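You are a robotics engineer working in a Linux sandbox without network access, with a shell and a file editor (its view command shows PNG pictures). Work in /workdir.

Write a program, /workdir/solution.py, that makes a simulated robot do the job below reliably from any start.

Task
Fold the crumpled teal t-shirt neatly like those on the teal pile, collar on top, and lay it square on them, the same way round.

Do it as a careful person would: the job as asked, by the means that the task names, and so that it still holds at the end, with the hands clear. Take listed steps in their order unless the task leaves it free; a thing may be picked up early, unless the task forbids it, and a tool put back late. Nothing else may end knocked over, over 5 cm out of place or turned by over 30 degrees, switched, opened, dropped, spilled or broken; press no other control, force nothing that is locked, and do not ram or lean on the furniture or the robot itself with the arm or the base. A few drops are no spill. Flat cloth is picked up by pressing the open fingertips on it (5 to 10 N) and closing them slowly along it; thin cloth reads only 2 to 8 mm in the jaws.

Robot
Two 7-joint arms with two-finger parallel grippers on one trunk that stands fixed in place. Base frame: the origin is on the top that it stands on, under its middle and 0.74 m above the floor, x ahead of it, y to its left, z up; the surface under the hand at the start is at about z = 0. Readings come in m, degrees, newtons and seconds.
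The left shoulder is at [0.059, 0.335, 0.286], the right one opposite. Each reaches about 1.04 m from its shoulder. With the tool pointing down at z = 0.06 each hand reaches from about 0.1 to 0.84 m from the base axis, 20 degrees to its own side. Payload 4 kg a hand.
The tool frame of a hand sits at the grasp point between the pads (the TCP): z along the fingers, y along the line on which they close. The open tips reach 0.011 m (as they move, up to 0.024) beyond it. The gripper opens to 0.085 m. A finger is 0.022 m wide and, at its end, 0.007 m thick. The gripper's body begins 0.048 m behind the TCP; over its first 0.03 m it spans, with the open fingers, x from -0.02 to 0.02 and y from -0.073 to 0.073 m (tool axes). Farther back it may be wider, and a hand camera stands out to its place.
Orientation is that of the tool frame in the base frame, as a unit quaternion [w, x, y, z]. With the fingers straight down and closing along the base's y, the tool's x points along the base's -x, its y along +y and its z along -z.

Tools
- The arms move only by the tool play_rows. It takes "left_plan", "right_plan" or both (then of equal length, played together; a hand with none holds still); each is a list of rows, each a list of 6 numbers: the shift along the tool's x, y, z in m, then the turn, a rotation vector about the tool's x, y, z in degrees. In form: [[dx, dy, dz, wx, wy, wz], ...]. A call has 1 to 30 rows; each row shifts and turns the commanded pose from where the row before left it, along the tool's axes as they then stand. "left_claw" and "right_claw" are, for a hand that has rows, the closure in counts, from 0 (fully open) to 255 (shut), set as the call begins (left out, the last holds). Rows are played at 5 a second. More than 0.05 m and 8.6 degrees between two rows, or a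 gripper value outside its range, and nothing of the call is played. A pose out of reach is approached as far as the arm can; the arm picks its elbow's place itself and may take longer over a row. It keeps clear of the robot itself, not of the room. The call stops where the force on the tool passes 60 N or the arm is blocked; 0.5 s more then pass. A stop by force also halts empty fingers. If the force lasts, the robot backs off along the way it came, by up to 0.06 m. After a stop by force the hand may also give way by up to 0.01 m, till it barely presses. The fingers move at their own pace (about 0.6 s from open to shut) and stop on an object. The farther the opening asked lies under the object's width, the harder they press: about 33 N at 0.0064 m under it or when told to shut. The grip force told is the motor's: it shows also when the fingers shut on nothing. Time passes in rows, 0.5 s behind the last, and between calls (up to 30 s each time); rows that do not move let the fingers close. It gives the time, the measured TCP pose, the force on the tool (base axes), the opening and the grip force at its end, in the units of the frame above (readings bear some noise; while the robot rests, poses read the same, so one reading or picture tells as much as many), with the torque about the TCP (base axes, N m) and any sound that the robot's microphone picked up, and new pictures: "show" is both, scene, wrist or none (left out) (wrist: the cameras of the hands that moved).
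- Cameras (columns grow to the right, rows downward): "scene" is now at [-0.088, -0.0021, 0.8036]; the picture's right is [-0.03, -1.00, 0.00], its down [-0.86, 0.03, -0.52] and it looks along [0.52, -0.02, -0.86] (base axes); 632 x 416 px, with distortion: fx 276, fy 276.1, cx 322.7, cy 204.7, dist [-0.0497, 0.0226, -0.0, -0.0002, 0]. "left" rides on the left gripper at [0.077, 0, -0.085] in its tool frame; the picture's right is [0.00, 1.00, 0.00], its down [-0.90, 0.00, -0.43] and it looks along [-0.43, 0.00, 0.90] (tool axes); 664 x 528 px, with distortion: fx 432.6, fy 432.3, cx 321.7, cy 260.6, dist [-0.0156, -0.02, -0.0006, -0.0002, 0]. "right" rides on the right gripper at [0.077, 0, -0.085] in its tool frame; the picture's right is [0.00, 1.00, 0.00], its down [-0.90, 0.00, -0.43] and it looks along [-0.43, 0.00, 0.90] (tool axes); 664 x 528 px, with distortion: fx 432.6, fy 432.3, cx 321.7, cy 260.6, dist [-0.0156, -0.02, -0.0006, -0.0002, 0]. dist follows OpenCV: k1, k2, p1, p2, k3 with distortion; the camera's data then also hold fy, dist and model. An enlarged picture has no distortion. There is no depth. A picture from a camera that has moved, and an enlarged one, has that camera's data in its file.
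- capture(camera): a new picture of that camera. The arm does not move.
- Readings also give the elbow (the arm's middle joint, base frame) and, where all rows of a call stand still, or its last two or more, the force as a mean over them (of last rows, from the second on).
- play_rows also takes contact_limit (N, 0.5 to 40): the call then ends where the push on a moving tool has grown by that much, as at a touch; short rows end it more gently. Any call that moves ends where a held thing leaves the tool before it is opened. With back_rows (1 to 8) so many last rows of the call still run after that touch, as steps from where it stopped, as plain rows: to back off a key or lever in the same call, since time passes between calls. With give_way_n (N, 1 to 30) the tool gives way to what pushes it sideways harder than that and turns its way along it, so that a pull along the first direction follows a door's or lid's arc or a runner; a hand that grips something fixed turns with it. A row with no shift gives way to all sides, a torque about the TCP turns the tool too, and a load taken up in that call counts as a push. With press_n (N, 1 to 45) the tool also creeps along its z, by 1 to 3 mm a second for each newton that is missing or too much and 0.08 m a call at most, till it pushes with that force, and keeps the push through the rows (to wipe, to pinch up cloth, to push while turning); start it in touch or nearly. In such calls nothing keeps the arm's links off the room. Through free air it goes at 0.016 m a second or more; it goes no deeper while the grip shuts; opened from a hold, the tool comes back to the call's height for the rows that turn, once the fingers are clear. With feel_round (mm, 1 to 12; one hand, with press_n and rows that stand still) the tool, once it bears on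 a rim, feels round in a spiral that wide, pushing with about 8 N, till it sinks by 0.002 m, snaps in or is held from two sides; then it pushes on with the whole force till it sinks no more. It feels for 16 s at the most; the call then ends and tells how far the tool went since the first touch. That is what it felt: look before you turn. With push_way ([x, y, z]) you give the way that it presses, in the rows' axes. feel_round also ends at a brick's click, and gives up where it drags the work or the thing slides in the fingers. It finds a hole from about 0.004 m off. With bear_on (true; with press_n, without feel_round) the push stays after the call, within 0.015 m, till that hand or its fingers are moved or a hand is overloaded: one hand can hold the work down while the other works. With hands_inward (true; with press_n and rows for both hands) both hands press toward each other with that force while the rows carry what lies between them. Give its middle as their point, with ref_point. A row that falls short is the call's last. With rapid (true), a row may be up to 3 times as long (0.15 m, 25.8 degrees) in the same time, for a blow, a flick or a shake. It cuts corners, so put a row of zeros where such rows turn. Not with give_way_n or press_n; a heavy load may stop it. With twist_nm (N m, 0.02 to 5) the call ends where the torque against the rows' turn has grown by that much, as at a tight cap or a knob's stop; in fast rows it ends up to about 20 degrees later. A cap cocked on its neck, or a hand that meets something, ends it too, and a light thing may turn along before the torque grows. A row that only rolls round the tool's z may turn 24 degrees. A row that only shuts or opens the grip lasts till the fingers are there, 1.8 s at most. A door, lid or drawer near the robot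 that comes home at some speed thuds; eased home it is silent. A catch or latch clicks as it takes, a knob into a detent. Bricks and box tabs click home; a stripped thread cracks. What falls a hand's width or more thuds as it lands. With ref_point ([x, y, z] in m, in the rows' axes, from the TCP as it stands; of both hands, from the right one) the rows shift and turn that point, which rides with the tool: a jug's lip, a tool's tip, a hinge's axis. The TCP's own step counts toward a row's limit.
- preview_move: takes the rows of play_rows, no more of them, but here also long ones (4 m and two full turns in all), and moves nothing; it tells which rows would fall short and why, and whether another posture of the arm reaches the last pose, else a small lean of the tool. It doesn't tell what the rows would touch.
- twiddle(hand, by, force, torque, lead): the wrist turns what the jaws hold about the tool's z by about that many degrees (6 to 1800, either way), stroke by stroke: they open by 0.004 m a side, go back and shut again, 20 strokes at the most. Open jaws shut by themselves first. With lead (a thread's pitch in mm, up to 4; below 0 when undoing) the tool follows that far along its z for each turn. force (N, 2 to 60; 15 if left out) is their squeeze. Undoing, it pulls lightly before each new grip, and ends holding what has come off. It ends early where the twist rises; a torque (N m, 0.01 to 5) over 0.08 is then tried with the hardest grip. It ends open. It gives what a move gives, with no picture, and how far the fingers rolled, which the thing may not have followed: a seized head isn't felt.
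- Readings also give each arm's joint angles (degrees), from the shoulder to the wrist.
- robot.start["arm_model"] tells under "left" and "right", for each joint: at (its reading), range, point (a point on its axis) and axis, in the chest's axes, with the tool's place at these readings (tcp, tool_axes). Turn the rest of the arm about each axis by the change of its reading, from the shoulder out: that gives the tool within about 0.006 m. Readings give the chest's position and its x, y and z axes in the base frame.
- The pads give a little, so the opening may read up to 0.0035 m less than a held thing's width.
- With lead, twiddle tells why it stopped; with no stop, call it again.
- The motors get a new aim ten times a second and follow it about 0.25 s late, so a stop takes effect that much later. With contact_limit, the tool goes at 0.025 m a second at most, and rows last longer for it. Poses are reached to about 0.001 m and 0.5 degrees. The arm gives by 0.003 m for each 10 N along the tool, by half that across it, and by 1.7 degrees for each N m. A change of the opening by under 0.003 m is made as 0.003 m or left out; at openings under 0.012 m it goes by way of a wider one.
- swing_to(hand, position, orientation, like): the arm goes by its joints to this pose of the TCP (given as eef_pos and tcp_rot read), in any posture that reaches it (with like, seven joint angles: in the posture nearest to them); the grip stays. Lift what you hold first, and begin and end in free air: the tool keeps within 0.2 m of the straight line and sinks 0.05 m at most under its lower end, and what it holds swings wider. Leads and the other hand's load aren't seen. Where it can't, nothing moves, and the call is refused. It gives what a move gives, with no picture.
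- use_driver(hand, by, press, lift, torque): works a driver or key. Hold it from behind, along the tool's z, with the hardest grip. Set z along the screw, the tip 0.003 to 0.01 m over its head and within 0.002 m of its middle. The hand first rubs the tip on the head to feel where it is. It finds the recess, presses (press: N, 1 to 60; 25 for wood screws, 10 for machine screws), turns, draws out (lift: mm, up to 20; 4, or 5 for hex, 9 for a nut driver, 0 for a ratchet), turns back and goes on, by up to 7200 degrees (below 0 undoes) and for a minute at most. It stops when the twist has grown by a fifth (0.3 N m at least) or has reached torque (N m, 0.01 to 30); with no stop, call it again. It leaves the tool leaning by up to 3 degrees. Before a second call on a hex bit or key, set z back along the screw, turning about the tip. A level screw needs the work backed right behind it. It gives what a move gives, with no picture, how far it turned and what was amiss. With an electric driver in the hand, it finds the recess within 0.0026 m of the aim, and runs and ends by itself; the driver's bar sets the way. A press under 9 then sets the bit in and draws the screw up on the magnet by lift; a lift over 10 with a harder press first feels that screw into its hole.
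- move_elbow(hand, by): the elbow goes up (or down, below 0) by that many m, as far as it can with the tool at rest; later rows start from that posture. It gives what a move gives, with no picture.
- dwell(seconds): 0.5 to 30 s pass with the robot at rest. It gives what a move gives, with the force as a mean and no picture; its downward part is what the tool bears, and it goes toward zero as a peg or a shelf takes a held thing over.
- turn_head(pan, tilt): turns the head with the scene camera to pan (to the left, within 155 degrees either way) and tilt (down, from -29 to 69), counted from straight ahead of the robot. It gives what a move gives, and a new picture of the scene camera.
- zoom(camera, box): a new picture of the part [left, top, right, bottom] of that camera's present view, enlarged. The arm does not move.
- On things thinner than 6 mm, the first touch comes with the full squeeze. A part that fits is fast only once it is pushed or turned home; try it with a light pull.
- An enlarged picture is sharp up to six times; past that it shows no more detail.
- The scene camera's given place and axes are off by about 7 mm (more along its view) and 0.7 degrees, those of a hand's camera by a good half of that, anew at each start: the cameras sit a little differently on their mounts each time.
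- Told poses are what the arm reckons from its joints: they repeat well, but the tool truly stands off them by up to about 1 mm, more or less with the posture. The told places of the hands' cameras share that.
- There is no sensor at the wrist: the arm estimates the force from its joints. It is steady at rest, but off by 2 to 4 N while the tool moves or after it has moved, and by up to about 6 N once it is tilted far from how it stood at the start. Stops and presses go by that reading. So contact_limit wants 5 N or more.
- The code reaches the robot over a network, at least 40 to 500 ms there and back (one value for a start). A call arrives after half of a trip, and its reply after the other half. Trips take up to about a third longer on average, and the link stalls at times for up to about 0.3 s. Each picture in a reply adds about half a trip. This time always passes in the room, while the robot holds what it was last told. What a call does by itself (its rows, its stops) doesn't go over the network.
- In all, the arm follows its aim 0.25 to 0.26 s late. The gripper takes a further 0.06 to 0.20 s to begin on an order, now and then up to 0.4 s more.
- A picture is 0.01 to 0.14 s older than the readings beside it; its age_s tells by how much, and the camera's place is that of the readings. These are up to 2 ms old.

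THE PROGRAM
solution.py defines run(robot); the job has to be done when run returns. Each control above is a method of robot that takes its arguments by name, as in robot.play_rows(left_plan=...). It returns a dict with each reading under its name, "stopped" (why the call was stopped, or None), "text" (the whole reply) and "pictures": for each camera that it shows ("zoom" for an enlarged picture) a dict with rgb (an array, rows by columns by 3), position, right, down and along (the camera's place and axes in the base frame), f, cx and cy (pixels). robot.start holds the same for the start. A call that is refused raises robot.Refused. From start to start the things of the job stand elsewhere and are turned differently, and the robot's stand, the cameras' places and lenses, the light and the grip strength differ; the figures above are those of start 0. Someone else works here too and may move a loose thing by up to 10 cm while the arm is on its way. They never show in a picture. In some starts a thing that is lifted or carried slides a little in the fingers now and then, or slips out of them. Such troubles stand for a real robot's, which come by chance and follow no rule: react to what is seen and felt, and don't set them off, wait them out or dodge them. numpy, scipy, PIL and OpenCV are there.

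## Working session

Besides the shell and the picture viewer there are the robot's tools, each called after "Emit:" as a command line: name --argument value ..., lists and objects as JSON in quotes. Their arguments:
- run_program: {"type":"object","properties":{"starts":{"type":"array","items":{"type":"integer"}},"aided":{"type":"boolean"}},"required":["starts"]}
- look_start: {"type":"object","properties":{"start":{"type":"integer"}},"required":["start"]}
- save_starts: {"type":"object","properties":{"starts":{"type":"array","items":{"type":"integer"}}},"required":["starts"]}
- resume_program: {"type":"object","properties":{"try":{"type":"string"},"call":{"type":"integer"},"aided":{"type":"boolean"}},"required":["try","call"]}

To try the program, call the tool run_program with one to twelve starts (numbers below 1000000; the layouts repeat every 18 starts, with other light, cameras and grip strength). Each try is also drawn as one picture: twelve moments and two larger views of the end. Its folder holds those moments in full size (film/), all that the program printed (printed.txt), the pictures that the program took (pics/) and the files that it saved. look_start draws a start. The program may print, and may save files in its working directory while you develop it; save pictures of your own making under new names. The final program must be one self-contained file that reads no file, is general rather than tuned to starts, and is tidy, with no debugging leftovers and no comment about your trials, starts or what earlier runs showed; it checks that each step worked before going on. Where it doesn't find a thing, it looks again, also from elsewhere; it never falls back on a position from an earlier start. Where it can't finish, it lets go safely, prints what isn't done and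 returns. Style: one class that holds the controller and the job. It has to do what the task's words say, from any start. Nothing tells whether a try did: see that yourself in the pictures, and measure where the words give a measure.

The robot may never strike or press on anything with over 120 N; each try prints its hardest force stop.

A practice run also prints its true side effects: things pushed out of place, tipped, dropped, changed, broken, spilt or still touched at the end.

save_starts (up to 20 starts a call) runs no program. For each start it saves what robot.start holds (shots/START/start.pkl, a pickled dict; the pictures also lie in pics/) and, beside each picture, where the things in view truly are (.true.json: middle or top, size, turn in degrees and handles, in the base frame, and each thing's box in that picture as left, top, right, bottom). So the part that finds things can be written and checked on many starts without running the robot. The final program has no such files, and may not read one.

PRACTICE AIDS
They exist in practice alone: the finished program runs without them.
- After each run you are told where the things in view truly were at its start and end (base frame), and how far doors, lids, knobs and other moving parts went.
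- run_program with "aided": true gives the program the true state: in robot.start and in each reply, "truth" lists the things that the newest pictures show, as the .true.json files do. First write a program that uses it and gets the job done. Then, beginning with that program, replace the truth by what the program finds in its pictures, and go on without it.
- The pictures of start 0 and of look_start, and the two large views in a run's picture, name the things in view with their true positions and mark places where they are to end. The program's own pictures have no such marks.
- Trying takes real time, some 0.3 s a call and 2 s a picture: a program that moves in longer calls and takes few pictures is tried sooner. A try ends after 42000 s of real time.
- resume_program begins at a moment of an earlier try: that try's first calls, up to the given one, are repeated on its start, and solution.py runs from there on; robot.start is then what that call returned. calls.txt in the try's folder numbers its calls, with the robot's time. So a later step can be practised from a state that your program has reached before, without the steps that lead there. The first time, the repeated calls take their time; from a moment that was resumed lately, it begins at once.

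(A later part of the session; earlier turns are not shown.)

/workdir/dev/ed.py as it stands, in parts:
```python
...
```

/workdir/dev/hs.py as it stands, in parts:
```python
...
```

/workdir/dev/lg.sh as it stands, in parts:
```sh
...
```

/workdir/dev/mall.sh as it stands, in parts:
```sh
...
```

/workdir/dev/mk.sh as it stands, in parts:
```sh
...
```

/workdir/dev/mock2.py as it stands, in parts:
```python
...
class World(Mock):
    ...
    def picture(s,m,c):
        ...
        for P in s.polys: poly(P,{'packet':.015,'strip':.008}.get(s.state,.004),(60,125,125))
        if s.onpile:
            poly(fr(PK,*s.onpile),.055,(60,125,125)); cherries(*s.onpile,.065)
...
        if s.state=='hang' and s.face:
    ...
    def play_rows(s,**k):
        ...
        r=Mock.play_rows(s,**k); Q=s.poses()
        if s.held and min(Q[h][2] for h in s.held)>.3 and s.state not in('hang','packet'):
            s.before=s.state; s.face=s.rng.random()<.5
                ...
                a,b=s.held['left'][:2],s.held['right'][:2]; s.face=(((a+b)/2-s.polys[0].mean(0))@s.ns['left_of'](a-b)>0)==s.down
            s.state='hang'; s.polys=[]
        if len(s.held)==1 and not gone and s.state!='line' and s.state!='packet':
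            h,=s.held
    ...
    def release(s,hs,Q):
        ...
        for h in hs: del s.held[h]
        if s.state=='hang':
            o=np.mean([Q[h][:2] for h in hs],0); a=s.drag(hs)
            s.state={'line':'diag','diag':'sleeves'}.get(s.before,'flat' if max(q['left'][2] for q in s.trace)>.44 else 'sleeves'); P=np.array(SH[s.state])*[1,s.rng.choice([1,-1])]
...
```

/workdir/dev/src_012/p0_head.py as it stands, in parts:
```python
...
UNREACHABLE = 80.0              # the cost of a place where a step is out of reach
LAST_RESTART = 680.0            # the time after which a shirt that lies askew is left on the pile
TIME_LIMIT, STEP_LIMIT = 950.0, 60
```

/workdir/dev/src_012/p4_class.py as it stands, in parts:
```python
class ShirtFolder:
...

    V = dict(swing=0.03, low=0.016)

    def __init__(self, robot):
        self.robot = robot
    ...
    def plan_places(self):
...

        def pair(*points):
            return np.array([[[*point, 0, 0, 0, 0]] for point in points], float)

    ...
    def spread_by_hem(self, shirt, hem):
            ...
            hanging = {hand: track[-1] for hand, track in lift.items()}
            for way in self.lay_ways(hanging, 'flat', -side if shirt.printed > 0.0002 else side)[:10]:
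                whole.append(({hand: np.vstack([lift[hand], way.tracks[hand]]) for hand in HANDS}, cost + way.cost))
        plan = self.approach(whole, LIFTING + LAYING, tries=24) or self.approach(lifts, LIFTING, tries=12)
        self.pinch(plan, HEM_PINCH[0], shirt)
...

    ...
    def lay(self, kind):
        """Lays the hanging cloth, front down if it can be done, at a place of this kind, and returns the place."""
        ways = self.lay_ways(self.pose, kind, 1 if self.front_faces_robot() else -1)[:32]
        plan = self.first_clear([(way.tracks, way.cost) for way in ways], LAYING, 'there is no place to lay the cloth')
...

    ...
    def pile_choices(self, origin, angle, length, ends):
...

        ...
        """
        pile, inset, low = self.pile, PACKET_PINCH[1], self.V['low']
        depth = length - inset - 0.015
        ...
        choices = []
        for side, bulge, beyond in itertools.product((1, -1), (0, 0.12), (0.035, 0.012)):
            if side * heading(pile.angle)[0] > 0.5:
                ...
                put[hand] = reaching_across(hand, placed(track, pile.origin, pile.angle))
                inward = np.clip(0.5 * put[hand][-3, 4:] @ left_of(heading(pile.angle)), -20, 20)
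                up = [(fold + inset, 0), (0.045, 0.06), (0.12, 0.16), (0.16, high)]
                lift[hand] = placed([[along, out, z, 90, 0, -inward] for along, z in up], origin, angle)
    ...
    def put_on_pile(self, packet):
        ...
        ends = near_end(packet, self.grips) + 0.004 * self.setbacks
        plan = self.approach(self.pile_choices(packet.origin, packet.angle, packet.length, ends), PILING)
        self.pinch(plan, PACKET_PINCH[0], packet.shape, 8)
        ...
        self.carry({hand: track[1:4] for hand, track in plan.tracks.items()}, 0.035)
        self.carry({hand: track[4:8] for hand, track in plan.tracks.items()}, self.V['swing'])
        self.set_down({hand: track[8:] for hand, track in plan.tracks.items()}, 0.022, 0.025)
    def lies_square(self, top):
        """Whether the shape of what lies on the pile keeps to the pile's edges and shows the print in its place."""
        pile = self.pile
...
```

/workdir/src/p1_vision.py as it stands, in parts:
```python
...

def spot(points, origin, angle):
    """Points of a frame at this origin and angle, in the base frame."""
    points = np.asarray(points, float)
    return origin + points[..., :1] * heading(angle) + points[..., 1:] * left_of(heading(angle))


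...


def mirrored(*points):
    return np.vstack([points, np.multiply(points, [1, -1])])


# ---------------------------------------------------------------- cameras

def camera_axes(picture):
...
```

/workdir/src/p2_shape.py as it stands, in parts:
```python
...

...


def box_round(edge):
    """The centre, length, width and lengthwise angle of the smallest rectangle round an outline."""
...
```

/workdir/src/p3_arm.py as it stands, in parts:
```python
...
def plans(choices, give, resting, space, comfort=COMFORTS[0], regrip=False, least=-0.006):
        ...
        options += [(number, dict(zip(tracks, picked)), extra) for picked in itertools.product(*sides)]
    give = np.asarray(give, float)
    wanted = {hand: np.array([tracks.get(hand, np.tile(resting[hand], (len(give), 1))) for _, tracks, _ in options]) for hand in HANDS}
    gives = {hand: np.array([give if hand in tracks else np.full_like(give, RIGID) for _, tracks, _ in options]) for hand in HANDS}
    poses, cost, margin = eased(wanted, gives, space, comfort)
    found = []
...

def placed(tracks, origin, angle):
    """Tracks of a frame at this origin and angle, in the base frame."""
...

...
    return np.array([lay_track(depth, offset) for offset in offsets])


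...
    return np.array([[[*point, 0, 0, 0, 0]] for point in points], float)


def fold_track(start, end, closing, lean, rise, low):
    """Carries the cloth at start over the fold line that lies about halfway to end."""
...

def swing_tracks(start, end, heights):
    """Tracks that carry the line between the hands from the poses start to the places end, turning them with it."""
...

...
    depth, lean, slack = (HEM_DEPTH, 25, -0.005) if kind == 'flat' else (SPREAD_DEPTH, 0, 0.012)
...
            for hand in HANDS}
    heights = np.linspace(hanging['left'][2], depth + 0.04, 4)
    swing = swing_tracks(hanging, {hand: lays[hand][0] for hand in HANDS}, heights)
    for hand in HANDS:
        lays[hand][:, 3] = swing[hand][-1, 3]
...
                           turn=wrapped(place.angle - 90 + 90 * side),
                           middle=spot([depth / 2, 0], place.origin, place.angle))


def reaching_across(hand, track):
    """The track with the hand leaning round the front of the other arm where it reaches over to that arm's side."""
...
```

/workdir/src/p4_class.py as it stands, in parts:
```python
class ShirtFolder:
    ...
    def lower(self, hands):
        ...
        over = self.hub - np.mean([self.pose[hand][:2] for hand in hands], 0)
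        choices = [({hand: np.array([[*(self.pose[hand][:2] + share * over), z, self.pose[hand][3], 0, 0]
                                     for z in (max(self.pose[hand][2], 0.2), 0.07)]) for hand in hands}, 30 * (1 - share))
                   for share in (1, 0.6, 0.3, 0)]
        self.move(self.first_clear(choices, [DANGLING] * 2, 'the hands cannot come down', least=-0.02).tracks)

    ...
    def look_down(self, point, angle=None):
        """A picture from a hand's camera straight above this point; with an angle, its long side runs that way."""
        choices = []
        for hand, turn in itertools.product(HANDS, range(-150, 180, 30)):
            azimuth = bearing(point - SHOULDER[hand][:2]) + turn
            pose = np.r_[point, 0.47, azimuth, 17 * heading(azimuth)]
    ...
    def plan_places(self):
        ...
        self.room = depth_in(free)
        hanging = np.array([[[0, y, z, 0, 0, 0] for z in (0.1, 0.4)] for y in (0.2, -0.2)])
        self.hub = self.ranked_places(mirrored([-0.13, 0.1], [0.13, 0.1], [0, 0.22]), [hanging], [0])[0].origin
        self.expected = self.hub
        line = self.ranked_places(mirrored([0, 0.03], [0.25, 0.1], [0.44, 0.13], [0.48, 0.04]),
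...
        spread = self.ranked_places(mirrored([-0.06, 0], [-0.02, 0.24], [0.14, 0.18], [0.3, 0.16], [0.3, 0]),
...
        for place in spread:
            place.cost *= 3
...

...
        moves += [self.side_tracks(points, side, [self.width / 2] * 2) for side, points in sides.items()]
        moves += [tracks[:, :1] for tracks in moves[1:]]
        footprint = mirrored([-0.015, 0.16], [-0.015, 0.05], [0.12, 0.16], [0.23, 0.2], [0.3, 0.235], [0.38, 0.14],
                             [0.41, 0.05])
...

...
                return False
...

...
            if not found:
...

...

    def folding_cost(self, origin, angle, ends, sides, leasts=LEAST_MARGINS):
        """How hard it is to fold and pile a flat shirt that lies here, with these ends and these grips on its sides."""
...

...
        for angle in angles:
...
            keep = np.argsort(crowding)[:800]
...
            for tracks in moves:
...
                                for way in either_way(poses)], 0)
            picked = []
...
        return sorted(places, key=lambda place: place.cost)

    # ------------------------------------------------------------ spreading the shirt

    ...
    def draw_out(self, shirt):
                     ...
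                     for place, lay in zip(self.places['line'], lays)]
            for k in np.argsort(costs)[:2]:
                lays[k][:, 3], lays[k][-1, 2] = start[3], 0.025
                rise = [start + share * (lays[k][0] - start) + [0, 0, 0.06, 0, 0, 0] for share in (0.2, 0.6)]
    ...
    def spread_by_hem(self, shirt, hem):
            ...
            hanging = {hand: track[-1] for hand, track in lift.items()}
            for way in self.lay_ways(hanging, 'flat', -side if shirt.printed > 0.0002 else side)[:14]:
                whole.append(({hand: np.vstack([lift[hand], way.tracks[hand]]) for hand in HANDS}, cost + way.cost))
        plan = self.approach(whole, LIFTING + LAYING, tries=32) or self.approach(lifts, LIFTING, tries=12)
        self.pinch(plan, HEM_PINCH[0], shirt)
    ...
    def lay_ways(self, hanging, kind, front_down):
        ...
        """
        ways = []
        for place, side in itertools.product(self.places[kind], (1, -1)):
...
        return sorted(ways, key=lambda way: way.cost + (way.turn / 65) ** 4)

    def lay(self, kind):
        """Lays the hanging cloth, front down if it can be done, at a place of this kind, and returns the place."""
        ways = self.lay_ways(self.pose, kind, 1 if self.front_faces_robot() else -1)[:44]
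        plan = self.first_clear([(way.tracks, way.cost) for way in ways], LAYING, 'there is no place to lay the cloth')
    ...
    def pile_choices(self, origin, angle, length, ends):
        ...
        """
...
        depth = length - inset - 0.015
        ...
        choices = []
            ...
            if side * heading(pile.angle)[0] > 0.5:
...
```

```bash
cd /workdir/dev; diff -rq ../src src_012; cat > e.py <<'EOF'
from ed import *
# collar seam
sub(S,'''def box_round(edge):''','''def collar_in(image, origin, angle, length):
    """How far to the left in a frame the dark seam of a collar lies that faces up near the frame's far end."""
    shade = cv2.GaussianBlur(np.log(image[..., 1:].sum(-1, dtype=np.float32) + 4), (0, 0), 0.7)
    lines = np.minimum(cv2.morphologyEx(shade, cv2.MORPH_BLACKHAT, disc(0.004)), 0.08)
    lines = np.sqrt(cv2.GaussianBlur(lines, (0, 0), 1.5))
    share = np.linspace(-1, 1, 41)
    seam = np.c_[0.046 * abs(share) ** 2.2, 0.058 * share]
    places = grid(length + np.arange(-0.11, -0.03, CELL), np.arange(-0.05, 0.05, CELL))
    on, beside = (sample(lines, spot(places[:, None] + arc, origin, angle)) for arc in (seam, 1.15 * seam - [0.012, 0]))
    return places[(on - beside).mean(1).argmax(), 1]


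def box_round(edge):''')
sub(V,'''# ---------------------------------------------------------------- cameras
''','''def spot(points, origin, angle):
    """Points of a frame at this origin and angle, in the base frame."""
    points = np.asarray(points, float)
    return origin + points[..., :1] * heading(angle) + points[..., 1:] * left_of(heading(angle))


def grid(first, second):
    return np.stack(np.meshgrid(first, second), -1).reshape(-1, 2)


def mirrored(*points):
    return np.vstack([points, np.multiply(points, [1, -1])])


# ---------------------------------------------------------------- cameras
''')
between(A,'def spot(points','def placed(','')
sub(A,'''def fold_track(start''','''def lay_tracks(depth, *offsets):
    return np.array([lay_track(depth, offset) for offset in offsets])


def touches(*points):
    """Tracks of one pose each, down on the table at these points."""
    return np.array([[[*point, 0, 0, 0, 0]] for point in points], float)


def fold_track(start''')
sub(C,'''        if beyond > 0.022 or (np.ptp(edge, axis=0) - size).max() > 0.028 or sticking_out > 0.015:
            return False
''','''        if beyond > 0.022 or (np.ptp(edge, axis=0) - size).max() > 0.028 or sticking_out > 0.015:
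            return False
        if abs(collar_in(top.image, pile.origin, pile.angle, pile.length)) > 0.026:
            return False
''')
sub(C,'keeps to the pile\'s edges and shows the print in its place.','keeps to its edges and shows collar and print in their places.')
sub(C,'Whether the shape of what lies on the pile','Whether what lies on the pile')
# places
between(C,'''
        def pair(*points):''','''    def folding_cost(''','''        hanging = np.array([[[0, y, z, 0, 0, 0] for z in (0.1, 0.4)] for y in (0.2, -0.2)])
        self.hub = self.ranked_places(mirrored([-0.13, 0.1], [0.13, 0.1], [0, 0.22]), [hanging], [0])[0].origin
        self.expected = self.hub
        line = self.ranked_places(mirrored([0, 0.03], [0.25, 0.1], [0.44, 0.13], [0.48, 0.04]),
                                  [lay_tracks(LINE_DEPTH, 0), *(touches((0, 0), (0.43, y)) for y in (0.08, -0.08))])
        spread = self.ranked_places(mirrored([-0.06, 0], [-0.02, 0.24], [0.14, 0.18], [0.3, 0.16], [0.3, 0]),
                                    [lay_tracks(SPREAD_DEPTH, 0.21, -0.21), touches(*mirrored([0.28, 0.15])),
                                     touches(*mirrored([-0.03, 0.23]))])
        for place in spread:
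            place.cost *= 3
        self.places = {'line': line, 'spread': spread, 'flat': self.flat_places()}

    def flat_places(self):
        """For each angle, places where the shirt can be laid flat, folded and piled; or else the likeliest one."""
        sides, strict = {side: [(-0.02, 0.162), (0.315, 0.24)] for side in (1, -1)}, LEAST_MARGINS[:1]
        moves = [lay_tracks(HEM_DEPTH, 0.145, -0.145), self.hem_tracks([-0.03, -0.03], 0.2)]
        moves += [self.side_tracks(points, side, [self.width / 2] * 2) for side, points in sides.items()]
        moves += [tracks[:, :1] for tracks in moves[1:]]
        footprint = mirrored([-0.015, 0.16], [-0.015, 0.05], [0.12, 0.16], [0.23, 0.2], [0.3, 0.235], [0.38, 0.14],
                             [0.41, 0.05])
        ranked, places = self.ranked_places(footprint, moves, count=6), []

        def workable(place):
            if not self.can_lay_flat(place):
                return False
            folding = self.folding_cost(place.origin, place.angle, (-0.025, 0.415), sides, strict)
            place.cost += folding % UNREACHABLE
            return folding < UNREACHABLE

        for angle in list(dict.fromkeys(place.angle for place in ranked))[:16]:
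            near = [place for place in ranked if place.angle == angle]
            found = list(itertools.islice(filter(workable, near), 2))
            if not found:
                hem = spot(mirrored([-0.02, 0.16]), near[0].origin, angle)
                near[0].cost += UNREACHABLE * (1 if self.approach(self.hem_lifts(None, hem), LIFTING, strict) else 3)
            places += found or near[:1]
        return places

    def can_lay_flat(self, place):
        """Whether the arms can lay the shirt at this place when it hangs by its hem, with either side to the robot."""
        hanging = {hand: np.r_[point, HEM_DEPTH + 0.05, 90, 0, 0] for hand, point in side_by_side(self.hub, 0.27).items()}
        ways = [lay_way(hanging, 'flat', place, side) for side in (1, -1)]
        choices = [({hand: np.vstack([hanging[hand], way.tracks[hand]]) for hand in HANDS}, 0) for way in ways]
        return bool(self.approach(choices, [CARRYING] + LAYING, LEAST_MARGINS[:1], 4))

''')
between(C,'''    def ranked_places(''','''    # ------------------------------------------------------------ spreading''','''    def ranked_places(self, footprint, moves, angles=range(-180, 180, 15), count=1):
        """The best few origins at each angle for a footprint that must lie free and for moves, the easiest first."""
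        origins, places = grid(np.arange(0, 0.66, 0.0125), np.arange(-0.66, 0.66, 0.0125)), []
        footprint = np.vstack([footprint, (footprint + footprint.mean(0)) / 2, footprint.mean(0)])
        for angle in angles:
            room = sample(self.room, spot(footprint, origins[:, None], angle))
            crowding = (np.maximum(1 - room / 0.03, 0) ** 2).sum(1)
            keep = np.argsort(crowding)[:800]
            cost = crowding[keep] + (distance(spot(footprint.mean(0), origins[keep], angle), [0.33, 0]) / 0.3) ** 2
            for tracks in moves:
                poses = placed(tracks, 0, angle)[:, None] + np.c_[origins[keep], np.zeros((len(keep), 4))][:, None]
                cost += np.min([sum(awkwardness(hand, track, self.space).mean(-1) for hand, track in way.items())
                                for way in either_way(poses)], 0)
            picked = []
            for k in np.argsort(cost)[:(cost < cost.min() + 6).sum()]:
                if len(picked) < count and all(distance(origins[keep[k]], place.origin) > 0.024 for place in picked):
                    picked.append(SimpleNamespace(origin=origins[keep[k]], angle=angle, cost=cost[k]))
            places += picked
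        return sorted(places, key=lambda place: place.cost)

''')
between(C,'''        depth, lean, slack = (HEM_DEPTH''','''    def lay(self''','''        ways = []
        for place, side in itertools.product(self.places[kind], (1, -1)):
            ways.append(lay_way(hanging, kind, place, side))
            ways[-1].cost = place.cost + (100 if kind == 'flat' else 12) * (side != front_down)
        return sorted(ways, key=lambda way: way.cost + (way.turn / 65) ** 4)

''')
sub(A,'''def reaching_across(''','''def lay_way(hanging, kind, place, side):
    """The way to lay cloth from these poses at a place of this kind, with the left hand on that side of the place."""
    depth, lean, slack = (HEM_DEPTH, 25, -0.005) if kind == 'flat' else (SPREAD_DEPTH, 0, 0.012)
    offset = side * (distance(hanging['left'][:2], hanging['right'][:2]) - slack) / 2
    lays = {hand: placed(withdrawn(lay_track(depth, SIDE[hand] * offset, lean)), place.origin, place.angle)
            for hand in HANDS}
    heights = np.linspace(hanging['left'][2], depth + 0.04, 4)
    swing = swing_tracks(hanging, {hand: lays[hand][0] for hand in HANDS}, heights)
    for hand in HANDS:
        lays[hand][:, 3] = swing[hand][-1, 3]
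    return SimpleNamespace(tracks={hand: np.vstack([swing[hand][1:-1], lays[hand]]) for hand in HANDS}, place=place,
                           turn=wrapped(place.angle - 90 + 90 * side),
                           middle=spot([depth / 2, 0], place.origin, place.angle))


def reaching_across(''')
sub(C,"else -1)[:32]","else -1)[:44]")
sub(C,"else side)[:10]:","else side)[:14]:")
sub(C,"LIFTING + LAYING, tries=24)","LIFTING + LAYING, tries=32)")
# piling
sub(C,'''
    V = dict(swing=0.03, low=0.016)
''','')
sub(C,"pile, inset, low = self.pile, PACKET_PINCH[1], self.V['low']","pile, inset, low = self.pile, PACKET_PINCH[1], 0.016")
sub(C,"self.V['swing']","0.03")
sub(C,"(1, -1), (0, 0.12), (0.035, 0.012)","(1, -1), (0, 0.12, 0.2), (0.035, 0.012)")
sub(C,'''                inward = np.clip(0.5 * put[hand][-3, 4:] @ left_of(heading(pile.angle)), -20, 20)
''','''                across = put[hand][-3, 4:] @ left_of(heading(pile.angle))
                # A hand that leans far across drags its side of the shirt on, so it stops short.
                put[hand][:, :2] += 0.0006 * max(abs(across) - 28, 0) * heading(pile.angle)
                inward = np.clip(across / 2, -20, 20)
''')
sub(C,"self.pile_choices(packet.origin, packet.angle, packet.length, ends), PILING)","self.pile_choices(packet.origin, packet.angle, packet.length, ends), PILING, tries=24)")
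sub('dev/mock2.py',"        if s.onpile: poly(fr(PK,*s.onpile),.055,(60,125,125)); cherries(*s.onpile,.065)","""        if s.onpile:
            poly(fr(PK,*s.onpile),.055,(60,125,125)); cherries(*s.onpile,.065)
            y=np.linspace(-1,1,21); arc=np.c_[.16+.046*abs(y)**2.2,.058*y]; poly(fr(np.vstack([arc,(arc*[1,.97]+[.003,0])[::-1]]),*s.onpile),.056,(45,100,100))""")
EOF
python3 e.py && cat > e13.py <<'EOF'
def run(robot):
    R=Spy(robot); R.max_t=1300; R.max_wall=30000; R.max_calls=900; s=ShirtFolder(R)
    try: s.work()
    finally: builtins.print(' '.join(getattr(s,'story',[])),R.t)
EOF
./mk.sh devwrap.py e13.py; ./mall.sh 0 13 15 4 17; grep -h "flat:" /tmp/m_start13/log.txt /tmp/m_start15/log.txt /tmp/m_start4/log.txt /tmp/m_start17/log.txt
```

```text
== layout 13
survey out tip cuff hem side side hem pile pile 230.3
  end done t=230 calls=88 cpu=99 wall=0.054 gap=0.021 swings=11  flat, [0.21, 0.24], -60)  put, [-0.0, 0.001], 0, 'cloth', 0.242, ([29, -5, -3], [46, -14, 5]), ([29, 14, 8], [46, -2, 26]))
   notclear 245
== layout 15
survey out tip cuff hem side side hem pile pile 228.9
  end done t=229 calls=87 cpu=87 wall=0.126 gap=0.005 swings=10  flat, [0.21, -0.1], -60)  put, [-0.001, 0.0], 0, 'cloth', 0.096, ([32, -8, -5], [91, -15, 0]), ([-148, -9, -6], [-89, -15, 0]))
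   notclear 225
== layout 4
survey out tip cuff hem side side hem pile pile 240.8
  end done t=241 calls=89 cpu=119 wall=0.029 gap=0.020 swings=11  flat, [0.41, -0.12], 105)  put, [0.007, 0.002], -5, 'cloth', 0.142, ([19, -20, -7], [86, -26, -46]), ([19, 5, 2], [81, -17, -3]))
   notclear 56
== layout 17
   far swing left [ 0.056 -0.465  0.17 ]
   far swing right [ 0.03  -0.614  0.177]
survey out tip cuff hem side side hem pile pile 215.9
  end done t=216 calls=84 cpu=112 wall=0.033 gap=0.010 swings=9  flat, [0.29, 0.2], -75)  put, [0.003, 0.001], -2, 'cloth', 0.15, ([14, 22, 5], [-91, -29, -25]), ([14, 0, 0], [-91, 15, 0]))
   notclear 69
   flat: [0.21 0.24]-60:16.6 [0.19 0.23]-60:18.0 [0.2  0.23]-45:18.8 [0.18 0.23]-45:20.6 [ 0.34 -0.12]105:28.2 [0.46 0.03]135:34.0 [ 0.2  -0.15]60:34.0 [0.48 0.05]135:35.7 [ 0.28 -0.14]90:91.6 [ 0.22 -0.16]75:92.1 [0.21 0.21]-75:94.2 [0.51 0.04]150:94.6 [0.44 0.23]-135:94.7 [0.16 0.03]30:96.2 [0.46 0.15]-150:97.0 [0.48 0.09]-165:101.3
   flat: [ 0.21 -0.1 ]-60:28.1 [ 0.24 -0.1 ]-60:29.2 [ 0.28 -0.05]-75:33.7 [ 0.25 -0.07]-75:35.1 [ 0.35 -0.4 ]90:93.0 [ 0.52 -0.1 ]-165:95.5 [ 0.29 -0.44]75:98.4 [ 0.54 -0.24]-180:98.5 [ 0.19 -0.15]0:100.3 [ 0.18 -0.12]-45:102.6 [ 0.52 -0.31]165:103.1 [ 0.46 -0.1 ]-120:103.2 [ 0.36 -0.04]-90:103.5 [ 0.5  -0.15]-150:104.5 [ 0.39 -0.4 ]105:250.5 [ 0.15 -0.09]-15:256.6
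   flat: [ 0.41 -0.12]105:6.8 [ 0.34 -0.16]90:7.7 [ 0.34 -0.19]90:7.8 [ 0.41 -0.1 ]105:8.3 [0.34 0.16]-90:8.5 [0.41 0.13]-105:8.8 [0.41 0.1 ]-105:9.0 [0.34 0.19]-90:9.4 [ 0.29 -0.2 ]75:9.5 [ 0.29 -0.17]75:10.4 [0.29 0.18]-75:10.7 [0.29 0.2 ]-75:10.8 [0.45 0.25]-120:13.5 [ 0.44 -0.29]120:13.8 [0.44 0.28]-120:16.6 [ 0.44 -0.31]120:17.0
   flat: [0.34 0.16]-90:4.9 [0.41 0.13]-105:5.4 [0.41 0.1 ]-105:5.4 [0.34 0.19]-90:5.9 [0.29 0.2 ]-75:6.8 [0.29 0.18]-75:7.4 [ 0.41 -0.12]105:10.0 [ 0.34 -0.16]90:11.1 [ 0.34 -0.19]90:11.2 [ 0.41 -0.1 ]105:11.5 [ 0.29 -0.2 ]75:12.7 [0.45 0.26]-120:12.7 [ 0.29 -0.17]75:13.6 [ 0.45 -0.26]120:16.8 [0.44 0.29]-120:16.9 [ 0.44 -0.29]120:17.4
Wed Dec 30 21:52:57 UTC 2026
```

```bash
cd /workdir/dev; cat > h3.py <<'EOF'
from hs import *
def patch(ns,s): s.flat_places=lambda:[]
ns,m,s=surveyed(13,0,patch); globals().update({k:v for k,v in ns.items() if not k.startswith('__')})
rng=np.random.default_rng(0)
for k in range(14):
    o=np.array([.314,.156])+(k>0)*rng.normal(size=2)*.015; a=134.2+(k>0)*rng.normal()*3
    R=[s.approach(s.pile_choices(o,a,.214,[0,0]),PILING,L,t) for L,t in ((LEAST_MARGINS[:1],8),(LEAST_MARGINS,8),(LEAST_MARGINS,24))]
    print(o.round(3),round(a,1),[(p.choice,round(p.cost)) if p else None for p in R],flush=True)
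EOF
python3 h3.py
```

```text
[0.314 0.156] 134.2 [(4, 5), (4, 5), (4, 5)]
[0.316 0.148] 135.3 [(4, 5), (4, 5), (4, 5)]
[0.334 0.17 ] 132.1 [(4, 5), (4, 4), (4, 4)]
[0.295 0.147] 134.3 [None, (4, 5), (4, 5)]
[0.279 0.153] 130.5 [None, (4, 5), (4, 5)]
[0.303 0.148] 133.3 [(4, 5), (1, 6), (1, 6)]
[0.32  0.172] 133.8 [(5, 7), (5, 7), (5, 7)]
[0.334 0.146] 135.3 [(4, 5), (4, 4), (4, 4)]
[0.328 0.157] 132.0 [(4, 5), (2, 3), (2, 3)]
[0.3   0.149] 134.9 [(5, 9), (0, 3), (0, 3)]
[0.299 0.153] 133.7 [(4, 5), (1, 6), (1, 6)]
[0.322 0.159] 135.3 [(4, 5), (4, 5), (4, 5)]
[0.304 0.154] 136.6 [None, None, None]
[0.336 0.137] 138.7 [None, None, None]
```

```bash
cd /workdir/dev; for k in 1 2; do ./mall.sh $k 13 15; done
```

```text
== layout 13
   WARN call 32 {'left wall': (-0.002, [0.22, 0.35, 0.12, -101.42, -9.42, -1.16], [0.61, 0.13, 0.12, 55.43, 5.88, 3.24])}
   far swing left [0.222 0.352 0.144]
   far swing right [0.604 0.127 0.144]
survey out tip cuff hem side side hem pile pile 224.3
  end done t=224 calls=86 cpu=104 wall=0.008 gap=0.023 swings=11  flat, [0.2, 0.23], -45)  put, [-0.001, 0.0], 0, 'cloth', 0.257, ([47, -6, -7], [46, -14, 5]), ([47, 11, 12], [46, -2, 26]))
   notclear 302
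== layout 15
survey out tip cuff hem side side hem pile pile 228.1
  end done t=228 calls=87 cpu=78 wall=0.129 gap=0.007 swings=10  flat, [0.24, -0.1], -60)  put, [-0.001, 0.0], 0, 'cloth', 0.096, ([29, -10, -6], [91, -15, 0]), ([-151, -10, -5], [-89, -15, 0]))
   notclear 108
== layout 13
survey out tip cuff hem side side hem pile pile 220.0
  end done t=220 calls=85 cpu=129 wall=0.054 gap=0.018 swings=9  flat, [0.21, 0.24], -60)  put, [-0.001, 0.001], 0, 'cloth', 0.233, ([29, -8, -4], [46, -14, 5]), ([29, 14, 8], [46, -5, 28]))
   notclear 244
== layout 15
survey out tip cuff hem side side hem pile pile 236.5
  end done t=236 calls=89 cpu=109 wall=0.124 gap=0.013 swings=12  flat, [0.21, -0.1], -60)  put, [-0.0, 0.0], 0, 'cloth', 0.096, ([33, -10, -7], [91, -15, 0]), ([-147, -10, -7], [-89, -15, 0]))
   notclear 241
```

```bash
cd /workdir/dev; cat > e.py <<'EOF'
from ed import *
between(A,'def swing_tracks(','def lay_way(','''def swing_tracks(start, end, heights, favoured=0):
    """Tracks that carry the line between the hands from the poses start to the places end, turning them with it.

    Of the two ways round they take the one that is nearer to the favoured turn.
    """
    lines = [poses['left'][:2] - poses['right'][:2] for poses in (start, end)]
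    middles = [(poses['left'][:2] + poses['right'][:2]) / 2 for poses in (start, end)]
    turn = favoured + wrapped(bearing(lines[1]) - bearing(lines[0]) - favoured)
    spans, share = np.linalg.norm(lines, axis=1), np.linspace(0, 1, len(heights))[:, None]
    line = heading(bearing(lines[0]) + turn * share[:, 0]) * (spans[0] + share * (spans[1] - spans[0]))
    middle = middles[0] + share * (middles[1] - middles[0])
    return {hand: np.hstack([middle + SIDE[hand] * line / 2, np.c_[heights], start[hand][3] + turn * share, 0 * line])
            for hand in HANDS}


''')
sub(C,'''        choices = []
        for side, bulge, beyond in itertools.product((1, -1), (0, 0.12, 0.2), (0.035, 0.012)):
''','''        choices, turns = [], (-20, 20) if abs(wrapped(angle - pile.angle)) < 20 else (0,)
        for side, turn, bulge, beyond in itertools.product((1, -1), turns, (0, 0.12, 0.2), (0.035, 0.012)):
''')
sub(C,"swing_tracks(*poses, [high] * 5)","swing_tracks(*poses, [high] * 5, turn)")
sub('dev/mock2.py',"            s.state='hang'; s.polys=[]","""            if os.environ.get('FLIP') and s.state=='sleeves' and not hasattr(s,'flipped'):
                a,b=s.held['left'][:2],s.held['right'][:2]; s.face=os.environ['FLIP']=='1'; s.flipped=1
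            s.state='hang'; s.polys=[]""")
EOF
python3 e.py; ./mk.sh devwrap.py e13.py; (python3 h3.py | tail -3) ; FLIP=0 ./mall.sh 3 13 15; FLIP=1 ./mall.sh 4 13 15
```

```text
[0.322 0.159] 135.3 [(4, 5), (4, 5), (4, 5)]
[0.304 0.154] 136.6 [(5, 9), (0, 3), (0, 3)]
[0.336 0.137] 138.7 [(2, 5), (2, 5), (2, 5)]
== layout 13
survey out tip cuff hem side side hem pile pile 226.2
  end done t=226 calls=87 cpu=99 wall=0.032 gap=0.009 swings=9  flat, [0.32, -0.14], 105)  put, [-0.001, 0.001], 0, 'cloth', 0.115, ([15, 14, 4], [-134, -11, 4]), ([15, -16, -4], [-134, 2, 43]))
   notclear 265
== layout 15
survey out tip cuff hem hem side side hem pile pile 271.2
  end done t=271 calls=100 cpu=101 wall=0.105 gap=0.001 swings=12  flat, [0.35, -0.4], 90)  put, [-0.001, -0.0], 0, 'cloth', 0.096, ([0, 12, 0], [-89, -15, -12]), ([0, -12, 0], [-89, -15, 12]))
   notclear 140
== layout 13
survey out tip cuff hem side side hem pile pile 220.2
  end done t=220 calls=86 cpu=109 wall=0.054 gap=0.022 swings=10  flat, [0.21, 0.24], -60)  put, [-0.001, 0.001], 0, 'cloth', 0.234, ([28, -5, -3], [46, -14, 5]), ([28, 14, 7], [46, -2, 26]))
   notclear 271
== layout 15
survey out tip cuff hem side side hem pile pile 233.1
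  end done t=233 calls=88 cpu=75 wall=0.125 gap=0.003 swings=11  flat, [0.21, -0.1], -60)  put, [-0.001, 0.0], 0, 'cloth', 0.097, ([29, -10, -6], [91, -15, 0]), ([-151, -10, -6], [-89, -15, 0]))
   notclear 101
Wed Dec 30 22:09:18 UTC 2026
```

```bash
cd /workdir; awk 'length>120{print FILENAME":"FNR": "$0}' src/*.py; python3 -m pyflakes --version 2>&1 | head -1; python3 - <<'EOF'
import ast,re
s=''.join(open(f'/workdir/src/{f}.py').read() for f in 'p0_head p1_vision p2_shape p3_arm p4_class'.split())
t=ast.parse(s)
names=[n.name for n in ast.walk(t) if isinstance(n,ast.FunctionDef)]+[x.id for n in t.body if isinstance(n,ast.Assign) for y in n.targets for x in ast.walk(y) if isinstance(x,ast.Name)]
print([n for n in names if len(re.findall(r'\b'+n+r'\b',s))<2])
EOF
```

```text
src/p1_vision.py:184:         return np.concatenate([0.5 * scaled] + [(landing(*a, errors) - landing(*b, errors)).ravel() / 0.0015 for a, b in links])
src/p2_shape.py:200:     return np.linalg.lstsq(np.vstack(across), np.concatenate([m @ ray[0] for m, ray in zip(across, rays)]), rcond=None)[0]
src/p3_arm.py:52:                (centres[..., 3:, 2] - radii[3:]).min(-1), (sample(space.walls, centres[..., :2]) - radii).min(-1) - 0.01,
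src/p3_arm.py:67:     swivel = -np.radians(0.65 * (poses[..., 4:] * left_of(outward)).sum(-1) + 0.14 * bearing(way) + 0.04 * poses[..., 3])
src/p3_arm.py:150:     margins = np.concatenate([left_margins, right_margins, np.stack([gap(left, right), uncrossed(poses) - 0.03], -1)], -1)
src/p3_arm.py:170:     wanted = {hand: np.array([tracks.get(hand, np.tile(resting[hand], (len(give), 1))) for _, tracks, _ in options]) for hand in HANDS}
src/p3_arm.py:171:     gives = {hand: np.array([give if hand in tracks else np.full_like(give, RIGID) for _, tracks, _ in options]) for hand in HANDS}
src/p3_arm.py:200:     return np.concatenate([spot(tracks[..., :2], origin, angle), tracks[..., 2:4] + [0, angle], spot(tracks[..., 4:], 0, angle)], -1)
src/p4_class.py:82:         balls, margins = zip(*(followed(hand, poses[hand], self.space, models[hand], self.joints(hand)) for hand in HANDS))
src/p4_class.py:100:         """Legs that take empty hands to their goals, together or in turn; None if they, or the ways then, are not clear."""
src/p4_class.py:126:         choices = [({hand: np.vstack([track[0] + [0, 0, 0.07, 0, 0, 0], track]) for hand, track in tracks.items()}, extra)
src/p4_class.py:168:                                      for z in (max(self.pose[hand][2], 0.2), 0.07)]) for hand in hands}, 30 * (1 - share))
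src/p4_class.py:434:         hanging = {hand: np.r_[point, HEM_DEPTH + 0.05, 90, 0, 0] for hand, point in side_by_side(self.hub, 0.27).items()}
src/p4_class.py:515:                 choices.append(({hand: np.vstack([start, rise, lays[k]])}, costs[k] + 30 * ((rank - max(self.draws - 1, 0)) % len(tips))))
src/p4_class.py:540:                     grip = np.r_[self.over_table(line, tip.point + 0.013 * tip.inward), 0, bearing(tip.inward) + 90, 0, 0]
src/p4_class.py:791:         shapes = [shape for shape in self.shapes_in(picture, pile.top + 0.014) if distance(shape.centre, pile.centre) < 0.2]
src/p4_class.py:805:         choices = [({hand: np.array([[*top.centre, z, self.pile.angle + turn, 0, 0] for z in (self.pile.top, 0.2, 0.4)])}, 0)
python3.13: No module named pyflakes
['__init__']
```

```bash
cd /workdir/dev; cat > e.py <<'EOF'
from ed import *
sub(V,'''        return np.concatenate([0.5 * scaled] + [(landing(*a, errors) - landing(*b, errors)).ravel() / 0.0015 for a, b in links])
''','''        gaps = [(landing(*a, errors) - landing(*b, errors)).ravel() / 0.0015 for a, b in links]
        return np.concatenate([0.5 * scaled, *gaps])
''')
sub(S,'''    return np.linalg.lstsq(np.vstack(across), np.concatenate([m @ ray[0] for m, ray in zip(across, rays)]), rcond=None)[0]
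''','''    offsets = [projection @ origin for projection, (origin, _) in zip(across, rays)]
    return np.linalg.lstsq(np.vstack(across), np.concatenate(offsets), rcond=None)[0]
''')
sub(A,'''               (centres[..., 3:, 2] - radii[3:]).min(-1), (sample(space.walls''','''               (centres[..., 3:, 2] - radii[3:]).min(-1),
               (sample(space.walls''')
sub(A,'''    swivel = -np.radians(0.65 * (poses[..., 4:] * left_of(outward)).sum(-1) + 0.14 * bearing(way) + 0.04 * poses[..., 3])
''','''    sideways = (poses[..., 4:] * left_of(outward)).sum(-1)
    swivel = -np.radians(0.65 * sideways + 0.14 * bearing(way) + 0.04 * poses[..., 3])
''')
sub(A,'''    margins = np.concatenate([left_margins, right_margins, np.stack([gap(left, right), uncrossed(poses) - 0.03], -1)], -1)
''','''    between = np.stack([gap(left, right), uncrossed(poses) - 0.03], -1)
    margins = np.concatenate([left_margins, right_margins, between], -1)
''')
between(A,'''    give = np.asarray(give, float)
''','''    poses, cost, margin = eased(''','''    wanted, gives, rigid = {}, {}, np.full(np.shape(give), RIGID)
    for hand in HANDS:
        at_rest = np.tile(resting[hand], (len(give), 1))
        wanted[hand] = np.array([tracks.get(hand, at_rest) for _, tracks, _ in options])
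        gives[hand] = np.array([give if hand in tracks else rigid for _, tracks, _ in options], float)
''')
sub(A,'''    return np.concatenate([spot(tracks[..., :2], origin, angle), tracks[..., 2:4] + [0, angle], spot(tracks[..., 4:], 0, angle)], -1)
''','''    points, leans = spot(tracks[..., :2], origin, angle), spot(tracks[..., 4:], 0, angle)
    return np.concatenate([points, tracks[..., 2:4] + [0, angle], leans], -1)
''')
sub(C,'''        balls, margins = zip(*(followed(hand, poses[hand], self.space, models[hand], self.joints(hand)) for hand in HANDS))
''','''        arms = [followed(hand, poses[hand], self.space, models[hand], self.joints(hand)) for hand in HANDS]
        balls, margins = zip(*arms)
''')
sub(C,'''together or in turn; None if they, or the ways then, are not clear."""''','''together or in turn; None if they or the ways then are blocked."""''')
sub(C,'''        choices = [({hand: np.vstack([track[0] + [0, 0, 0.07, 0, 0, 0], track]) for hand, track in tracks.items()}, extra)
''','''        above = [0, 0, 0.07, 0, 0, 0]
        choices = [({hand: np.vstack([track[0] + above, track]) for hand, track in tracks.items()}, extra)
''')
between(C,'''        choices = [({hand: np.array([[*(self.pose[hand][:2] + share * over)''','''        self.move(self.first_clear(choices, [DANGLING] * 2''','''
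        def track(pose, share):
            return np.array([[*(pose[:2] + share * over), z, pose[3], 0, 0] for z in (max(pose[2], 0.2), 0.07)])

        choices = [({hand: track(self.pose[hand], share) for hand in hands}, 30 * (1 - share))
                   for share in (1, 0.6, 0.3, 0)]
''')
sub(C,'''        hanging = {hand: np.r_[point, HEM_DEPTH + 0.05, 90, 0, 0] for hand, point in side_by_side(self.hub, 0.27).items()}
''','''        corners = side_by_side(self.hub, 0.27)
        hanging = {hand: np.r_[corners[hand], HEM_DEPTH + 0.05, 90, 0, 0] for hand in HANDS}
'''.replace('corners','points'))
sub(C,'''            for k in np.argsort(costs)[:2]:
''','''            rank = (rank - max(self.draws - 1, 0)) % len(tips)
            for k in np.argsort(costs)[:2]:
''')
sub(C,"costs[k] + 30 * ((rank - max(self.draws - 1, 0)) % len(tips))))","costs[k] + 30 * rank))")
sub(C,'''                    grip = np.r_[self.over_table(line, tip.point + 0.013 * tip.inward), 0, bearing(tip.inward) + 90, 0, 0]
''','''                    point = self.over_table(line, tip.point + 0.013 * tip.inward)
                    grip = np.r_[point, 0, bearing(tip.inward) + 90, 0, 0]
''')
sub(C,'''        shapes = [shape for shape in self.shapes_in(picture, pile.top + 0.014) if distance(shape.centre, pile.centre) < 0.2]
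''','''        shapes = self.shapes_in(picture, pile.top + 0.014)
        shapes = [shape for shape in shapes if distance(shape.centre, pile.centre) < 0.2]
''')
between(C,'''        choices = [({hand: np.array([[*top.centre''','''        plan = self.approach(choices, [GRABBING] + [DANGLING] * 2)''','''        """Lifts the shirt straight up by its middle and drops it gently on the free table."""
        lift = np.array([[*top.centre, z, self.pile.angle, 0, 0] for z in (self.pile.top, 0.2, 0.4)])
        choices = [({hand: lift + [0, 0, 0, turn, 0, 0]}, 0) for hand, turn in itertools.product(HANDS, (0, 90))]
'''.replace('drops it gently','sets it down'))
sub(C,'''        def workable(place):
            if not self.can_lay_flat(place):
                return False
            folding = self.folding_cost(place.origin, place.angle, (-0.025, 0.415), sides, strict)
            place.cost += folding % UNREACHABLE
            return folding < UNREACHABLE

        for angle in list(dict.fromkeys(place.angle for place in ranked))[:16]:
            near = [place for place in ranked if place.angle == angle]
            found = list(itertools.islice(filter(workable, near), 2))
''','''        for angle in list(dict.fromkeys(place.angle for place in ranked))[:16]:
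            near, found = [place for place in ranked if place.angle == angle], []
            for place in near:
                if len(found) < 2 and self.can_lay_flat(place):
                    folding = self.folding_cost(place.origin, angle, (-0.025, 0.415), sides, strict)
                    if folding < UNREACHABLE:
                        place.cost += folding
                        found.append(place)
''')
sub(C,'''count=6), []

''','''count=6), []
''')
sub(H,"LAST_RESTART = 680.0 ","LAST_RESTART = 850.0 ")
sub(H,"TIME_LIMIT, STEP_LIMIT = 950.0, 60","TIME_LIMIT, STEP_LIMIT = 1250.0, 80")
EOF
python3 e.py; awk 'length>120{print FILENAME":"FNR": "$0}' ../src/*.py; ./mk.sh devwrap.py e13.py; sed -n '/def flat_places/,/def folding_cost/p' ../src/p4_class.py; timeout 570 ./mall.sh 0 0 1 2 3 5 6 7 8 9 10
```

```text
    def flat_places(self):
        """For each angle, places where the shirt can be laid flat, folded and piled; or else the likeliest one."""
        sides, strict = {side: [(-0.02, 0.162), (0.315, 0.24)] for side in (1, -1)}, LEAST_MARGINS[:1]
        moves = [lay_tracks(HEM_DEPTH, 0.145, -0.145), self.hem_tracks([-0.03, -0.03], 0.2)]
        moves += [self.side_tracks(points, side, [self.width / 2] * 2) for side, points in sides.items()]
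        moves += [tracks[:, :1] for tracks in moves[1:]]
        footprint = mirrored([-0.015, 0.16], [-0.015, 0.05], [0.12, 0.16], [0.23, 0.2], [0.3, 0.235], [0.38, 0.14],
                             [0.41, 0.05])
        ranked, places = self.ranked_places(footprint, moves, count=6), []
        for angle in list(dict.fromkeys(place.angle for place in ranked))[:16]:
            near, found = [place for place in ranked if place.angle == angle], []
            for place in near:
                if len(found) < 2 and self.can_lay_flat(place):
                    folding = self.folding_cost(place.origin, angle, (-0.025, 0.415), sides, strict)
                    if folding < UNREACHABLE:
                        place.cost += folding
                        found.append(place)
            if not found:
                hem = spot(mirrored([-0.02, 0.16]), near[0].origin, angle)
                near[0].cost += UNREACHABLE * (1 if self.approach(self.hem_lifts(None, hem), LIFTING, strict) else 3)
            places += found or near[:1]
        return places

    def can_lay_flat(self, place):
        """Whether the arms can lay the shirt at this place when it hangs by its hem, with either side to the robot."""
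        points = side_by_side(self.hub, 0.27)
        hanging = {hand: np.r_[points[hand], HEM_DEPTH + 0.05, 90, 0, 0] for hand in HANDS}
        ways = [lay_way(hanging, 'flat', place, side) for side in (1, -1)]
        choices = [({hand: np.vstack([hanging[hand], way.tracks[hand]]) for hand in HANDS}, 0) for way in ways]
        return bool(self.approach(choices, [CARRYING] + LAYING, LEAST_MARGINS[:1], 4))

    def folding_cost(self, origin, angle, ends, sides, leasts=LEAST_MARGINS):
== layout 0
survey out tip cuff hem side side hem pile pile 214.2
  end done t=214 calls=83 cpu=98 wall=0.132 gap=0.017 swings=7  flat, [0.23, -0.21], 60)  put, [-0.001, -0.0], 0, 'cloth', 0.067, ([-30, 10, -6], [-89, -15, 0]), ([-30, -11, 7], [-89, -8, 26]))
   notclear 119
== layout 1
   WARN call 28 {'left lim': (-0.0, [0.11, 0.15, 0.03, -157.44, 13.93, 7.78], [0.22, -0.26, 0.02, 7.08, -14.81, -2.0])}
survey out tip cuff hem side side hem pile pile 230.1
  end done t=230 calls=88 cpu=99 wall=0.110 gap=0.014 swings=11  flat, [0.4, 0.11], -105)  put, [-0.001, 0.0], 0, 'cloth', 0.064, ([-17, -4, 1], [91, -15, -9]), ([-17, 18, -6], [91, -13, 14]))
   notclear 107
== layout 2
survey out tip cuff hem side side hem pile pile 221.0
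  end done t=221 calls=86 cpu=80 wall=0.198 gap=0.014 swings=8  flat, [0.29, 0.15], -90)  put, [-0.003, -0.001], -2, 'cloth', 0.024, ([1, -4, 0], [89, -15, -1]), ([1, 19, 0], [89, -13, 37]))
   notclear 84
== layout 3
survey out tip cuff hem side side hem pile pile 229.3
  end done t=229 calls=89 cpu=96 wall=0.146 gap=0.008 swings=12  flat, [0.36, 0.08], -105)  put, [-0.001, -0.0], 0, 'cloth', 0.013, ([-19, -7, 2], [91, -17, -6]), ([-19, 15, -5], [91, -14, 17]))
   notclear 43
== layout 5
survey out tip cuff hem side side hem pile pile 222.0
  end done t=222 calls=86 cpu=75 wall=0.136 gap=0.011 swings=10  flat, [0.16, -0.05], -15)  put, [-0.001, 0.0], 0, 'cloth', 0.062, ([75, 0, 0], [91, -15, 0]), ([-105, 0, 1], [-89, -15, 3]))
   notclear 24
== layout 6
survey out tip cuff hem side side hem pile pile 224.5
  end done t=224 calls=86 cpu=91 wall=0.073 gap=0.007 swings=9  flat, [0.31, -0.16], 90)  put, [-0.003, -0.001], -3, 'cloth', 0.056, ([-1, 4, 0], [-91, -15, 0]), ([-1, -21, 1], [-91, -5, 37]))
   notclear 83
== layout 7
survey out tip cuff hem side side hem pile pile 230.9
  end done t=231 calls=87 cpu=106 wall=0.160 gap=0.005 swings=10  flat, [0.36, 0.11], -105)  put, [-0.001, -0.0], 0, 'cloth', 0.016, ([-16, -6, 2], [91, -14, -6]), ([-16, 17, -5], [91, -14, 17]))
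   notclear 123
== layout 8
survey out tip cuff hem side side hem pile pile 225.5
  end done t=225 calls=87 cpu=99 wall=0.183 gap=0.013 swings=10  flat, [0.2, -0.21], 60)  put, [-0.001, -0.0], 0, 'cloth', 0.016, ([-26, 5, -3], [-89, -14, -7]), ([-26, -16, 8], [-89, -15, 20]))
   notclear 116
== layout 9
survey out tip cuff hem side side hem pile pile 223.2
  end done t=223 calls=85 cpu=119 wall=0.104 gap=0.015 swings=9  flat, [0.4, 0.11], -105)  put, [-0.001, 0.0], 0, 'cloth', 0.064, ([-13, -4, 1], [91, -15, -9]), ([-13, 19, -4], [91, -13, 14]))
   notclear 98
== layout 10
survey out tip cuff hem side side hem pile pile 233.3
  end done t=233 calls=88 cpu=117 wall=0.150 gap=0.005 swings=11  flat, [0.36, 0.11], -105)  put, [-0.001, 0.0], 0, 'cloth', 0.016, ([-17, -6, 2], [91, -14, -6]), ([-17, 17, -5], [91, -14, 17]))
   notclear 113
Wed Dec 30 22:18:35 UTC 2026
```

```bash
cd /workdir/dev; cat > e13.py <<'EOF'
def run(robot):
    R=Spy(robot); R.max_t=1000; R.max_wall=15500; R.max_calls=700; s=ShirtFolder(R); square=s.lies_square; forced=[start_no() in (648,660,669,41,43)]
    def sq(top):
        r=square(top); c=collar_in(top.image,s.pile.origin,s.pile.angle,s.pile.length); log('   SQUARE',r,round(c,3),forced); s.story.append('OK' if r else 'REJECT')
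        if forced[0]: forced[0]=False; s.story.append('FORCED'); return False
        return r
    s.lies_square=sq
    try: s.work()
    finally: builtins.print(' '.join(getattr(s,'story',[])),R.t)
EOF
python3 - <<'EOF'
import sys; sys.path.insert(0,'.')
from ed import *
s=open('mock2.py').read()
if 's.onpile=None; s.before' not in s:
    sub('dev/mock2.py',"        if s.held and min(Q[h][2] for h in s.held)>.3 and s.state not in('hang','packet'):","""        if s.state=='done' and s.held and min(Q[h][2] for h in s.held)>.3: s.onpile=None; s.before=s.state='off'
        if s.held and min(Q[h][2] for h in s.held)>.3 and s.state not in('hang','packet','off'):""")
    sub('dev/mock2.py',"        if s.state=='hang':\n            o=","        if s.state=='off':\n            s.state='heap'; s.polys=[fr(SH['heap'],Q[hs[0]][:2],30)]; s.events.append('off')\n        elif s.state=='hang':\n            o=")
    sub('dev/mock2.py',"s.state!='line' and s.state!='packet'","s.state not in('line','packet','off','done')")
EOF
./mk.sh devwrap.py e13.py; ./mall.sh 2 5 7; ./lg.sh m 41 take_off | head -20
```

```text
== layout 5
   pinch depth left 0 done
survey out tip cuff hem side side hem pile pile OK FORCED pile go out tip cuff hem side side hem pile pile OK 431.5
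  end done t=431 calls=168 cpu=105 wall=0.061 gap=0.010 swings=15  flat, [0.16, -0.06], -30)  put, [-0.001, -0.0], 0, 'cloth', 0.062, ([65, 0, 0], [91, -15, 0]), ([-115, 1, 1], [-89, -15, 3]))
   notclear 32
== layout 7
   pinch depth left 0 done
survey out tip cuff hem side side hem pile pile OK FORCED pile go out tip cuff hem side side hem pile pile OK 438.4
  end done t=438 calls=171 cpu=132 wall=0.156 gap=0.016 swings=17  flat, [0.2, -0.21], 60)  put, [-0.001, 0.0], 0, 'cloth', 0.016, ([-29, 5, -3], [-89, -14, -7]), ([-29, -16, 9], [-89, -15, 20]))
   notclear 132
== take_off_pile
   not clear 0.0 l.pile=-0.002@17/28[0.34 0.24 0.04 1.08 0.   0.  ]
   not clear 0.0 l.pile=-0.002@10/21[ 0.34  0.24  0.04 91.08  0.    0.  ]
   not clear 0.0 r.pile=-0.002@23/35[  0.34   0.24   0.04 -85.92   0.     0.  ]
   not clear 0.0 r.pile=-0.002@23/35[0.34 0.24 0.04 1.08 0.   0.  ]
   not clear 0.0 l.pile=-0.002@24/35[  0.34   0.24   0.04 -88.92   0.     0.  ]
   not clear 0.0 r.pile=-0.002@31/43[ 0.34  0.24  0.04 91.08  0.    0.  ]
   not clear 0.0 l.pile=-0.002@38/49[   0.34    0.24    0.04 -178.92    0.      0.  ]
   not clear 0.0 r.pile=-0.002@38/50[  0.34   0.24   0.04 181.08   0.     0.  ]
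== let_go
   END None None
   LOOK 139 at=[0.347, -0.108] area=0.030 print=0.0000 {}
== draw_out
== take_far_tip
   LOOK 146 at=[0.359, -0.012] area=0.062 print=0.0000 {}
   front_faces_robot False
   LOOK 160 at=[0.424, -0.304] area=0.080 print=0.0000 {}
== spread_by_cuff
   front_faces_robot False
   LOOK 174 at=[0.364, -0.294] area=0.104 print=0.0000 {}
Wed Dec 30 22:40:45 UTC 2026
```

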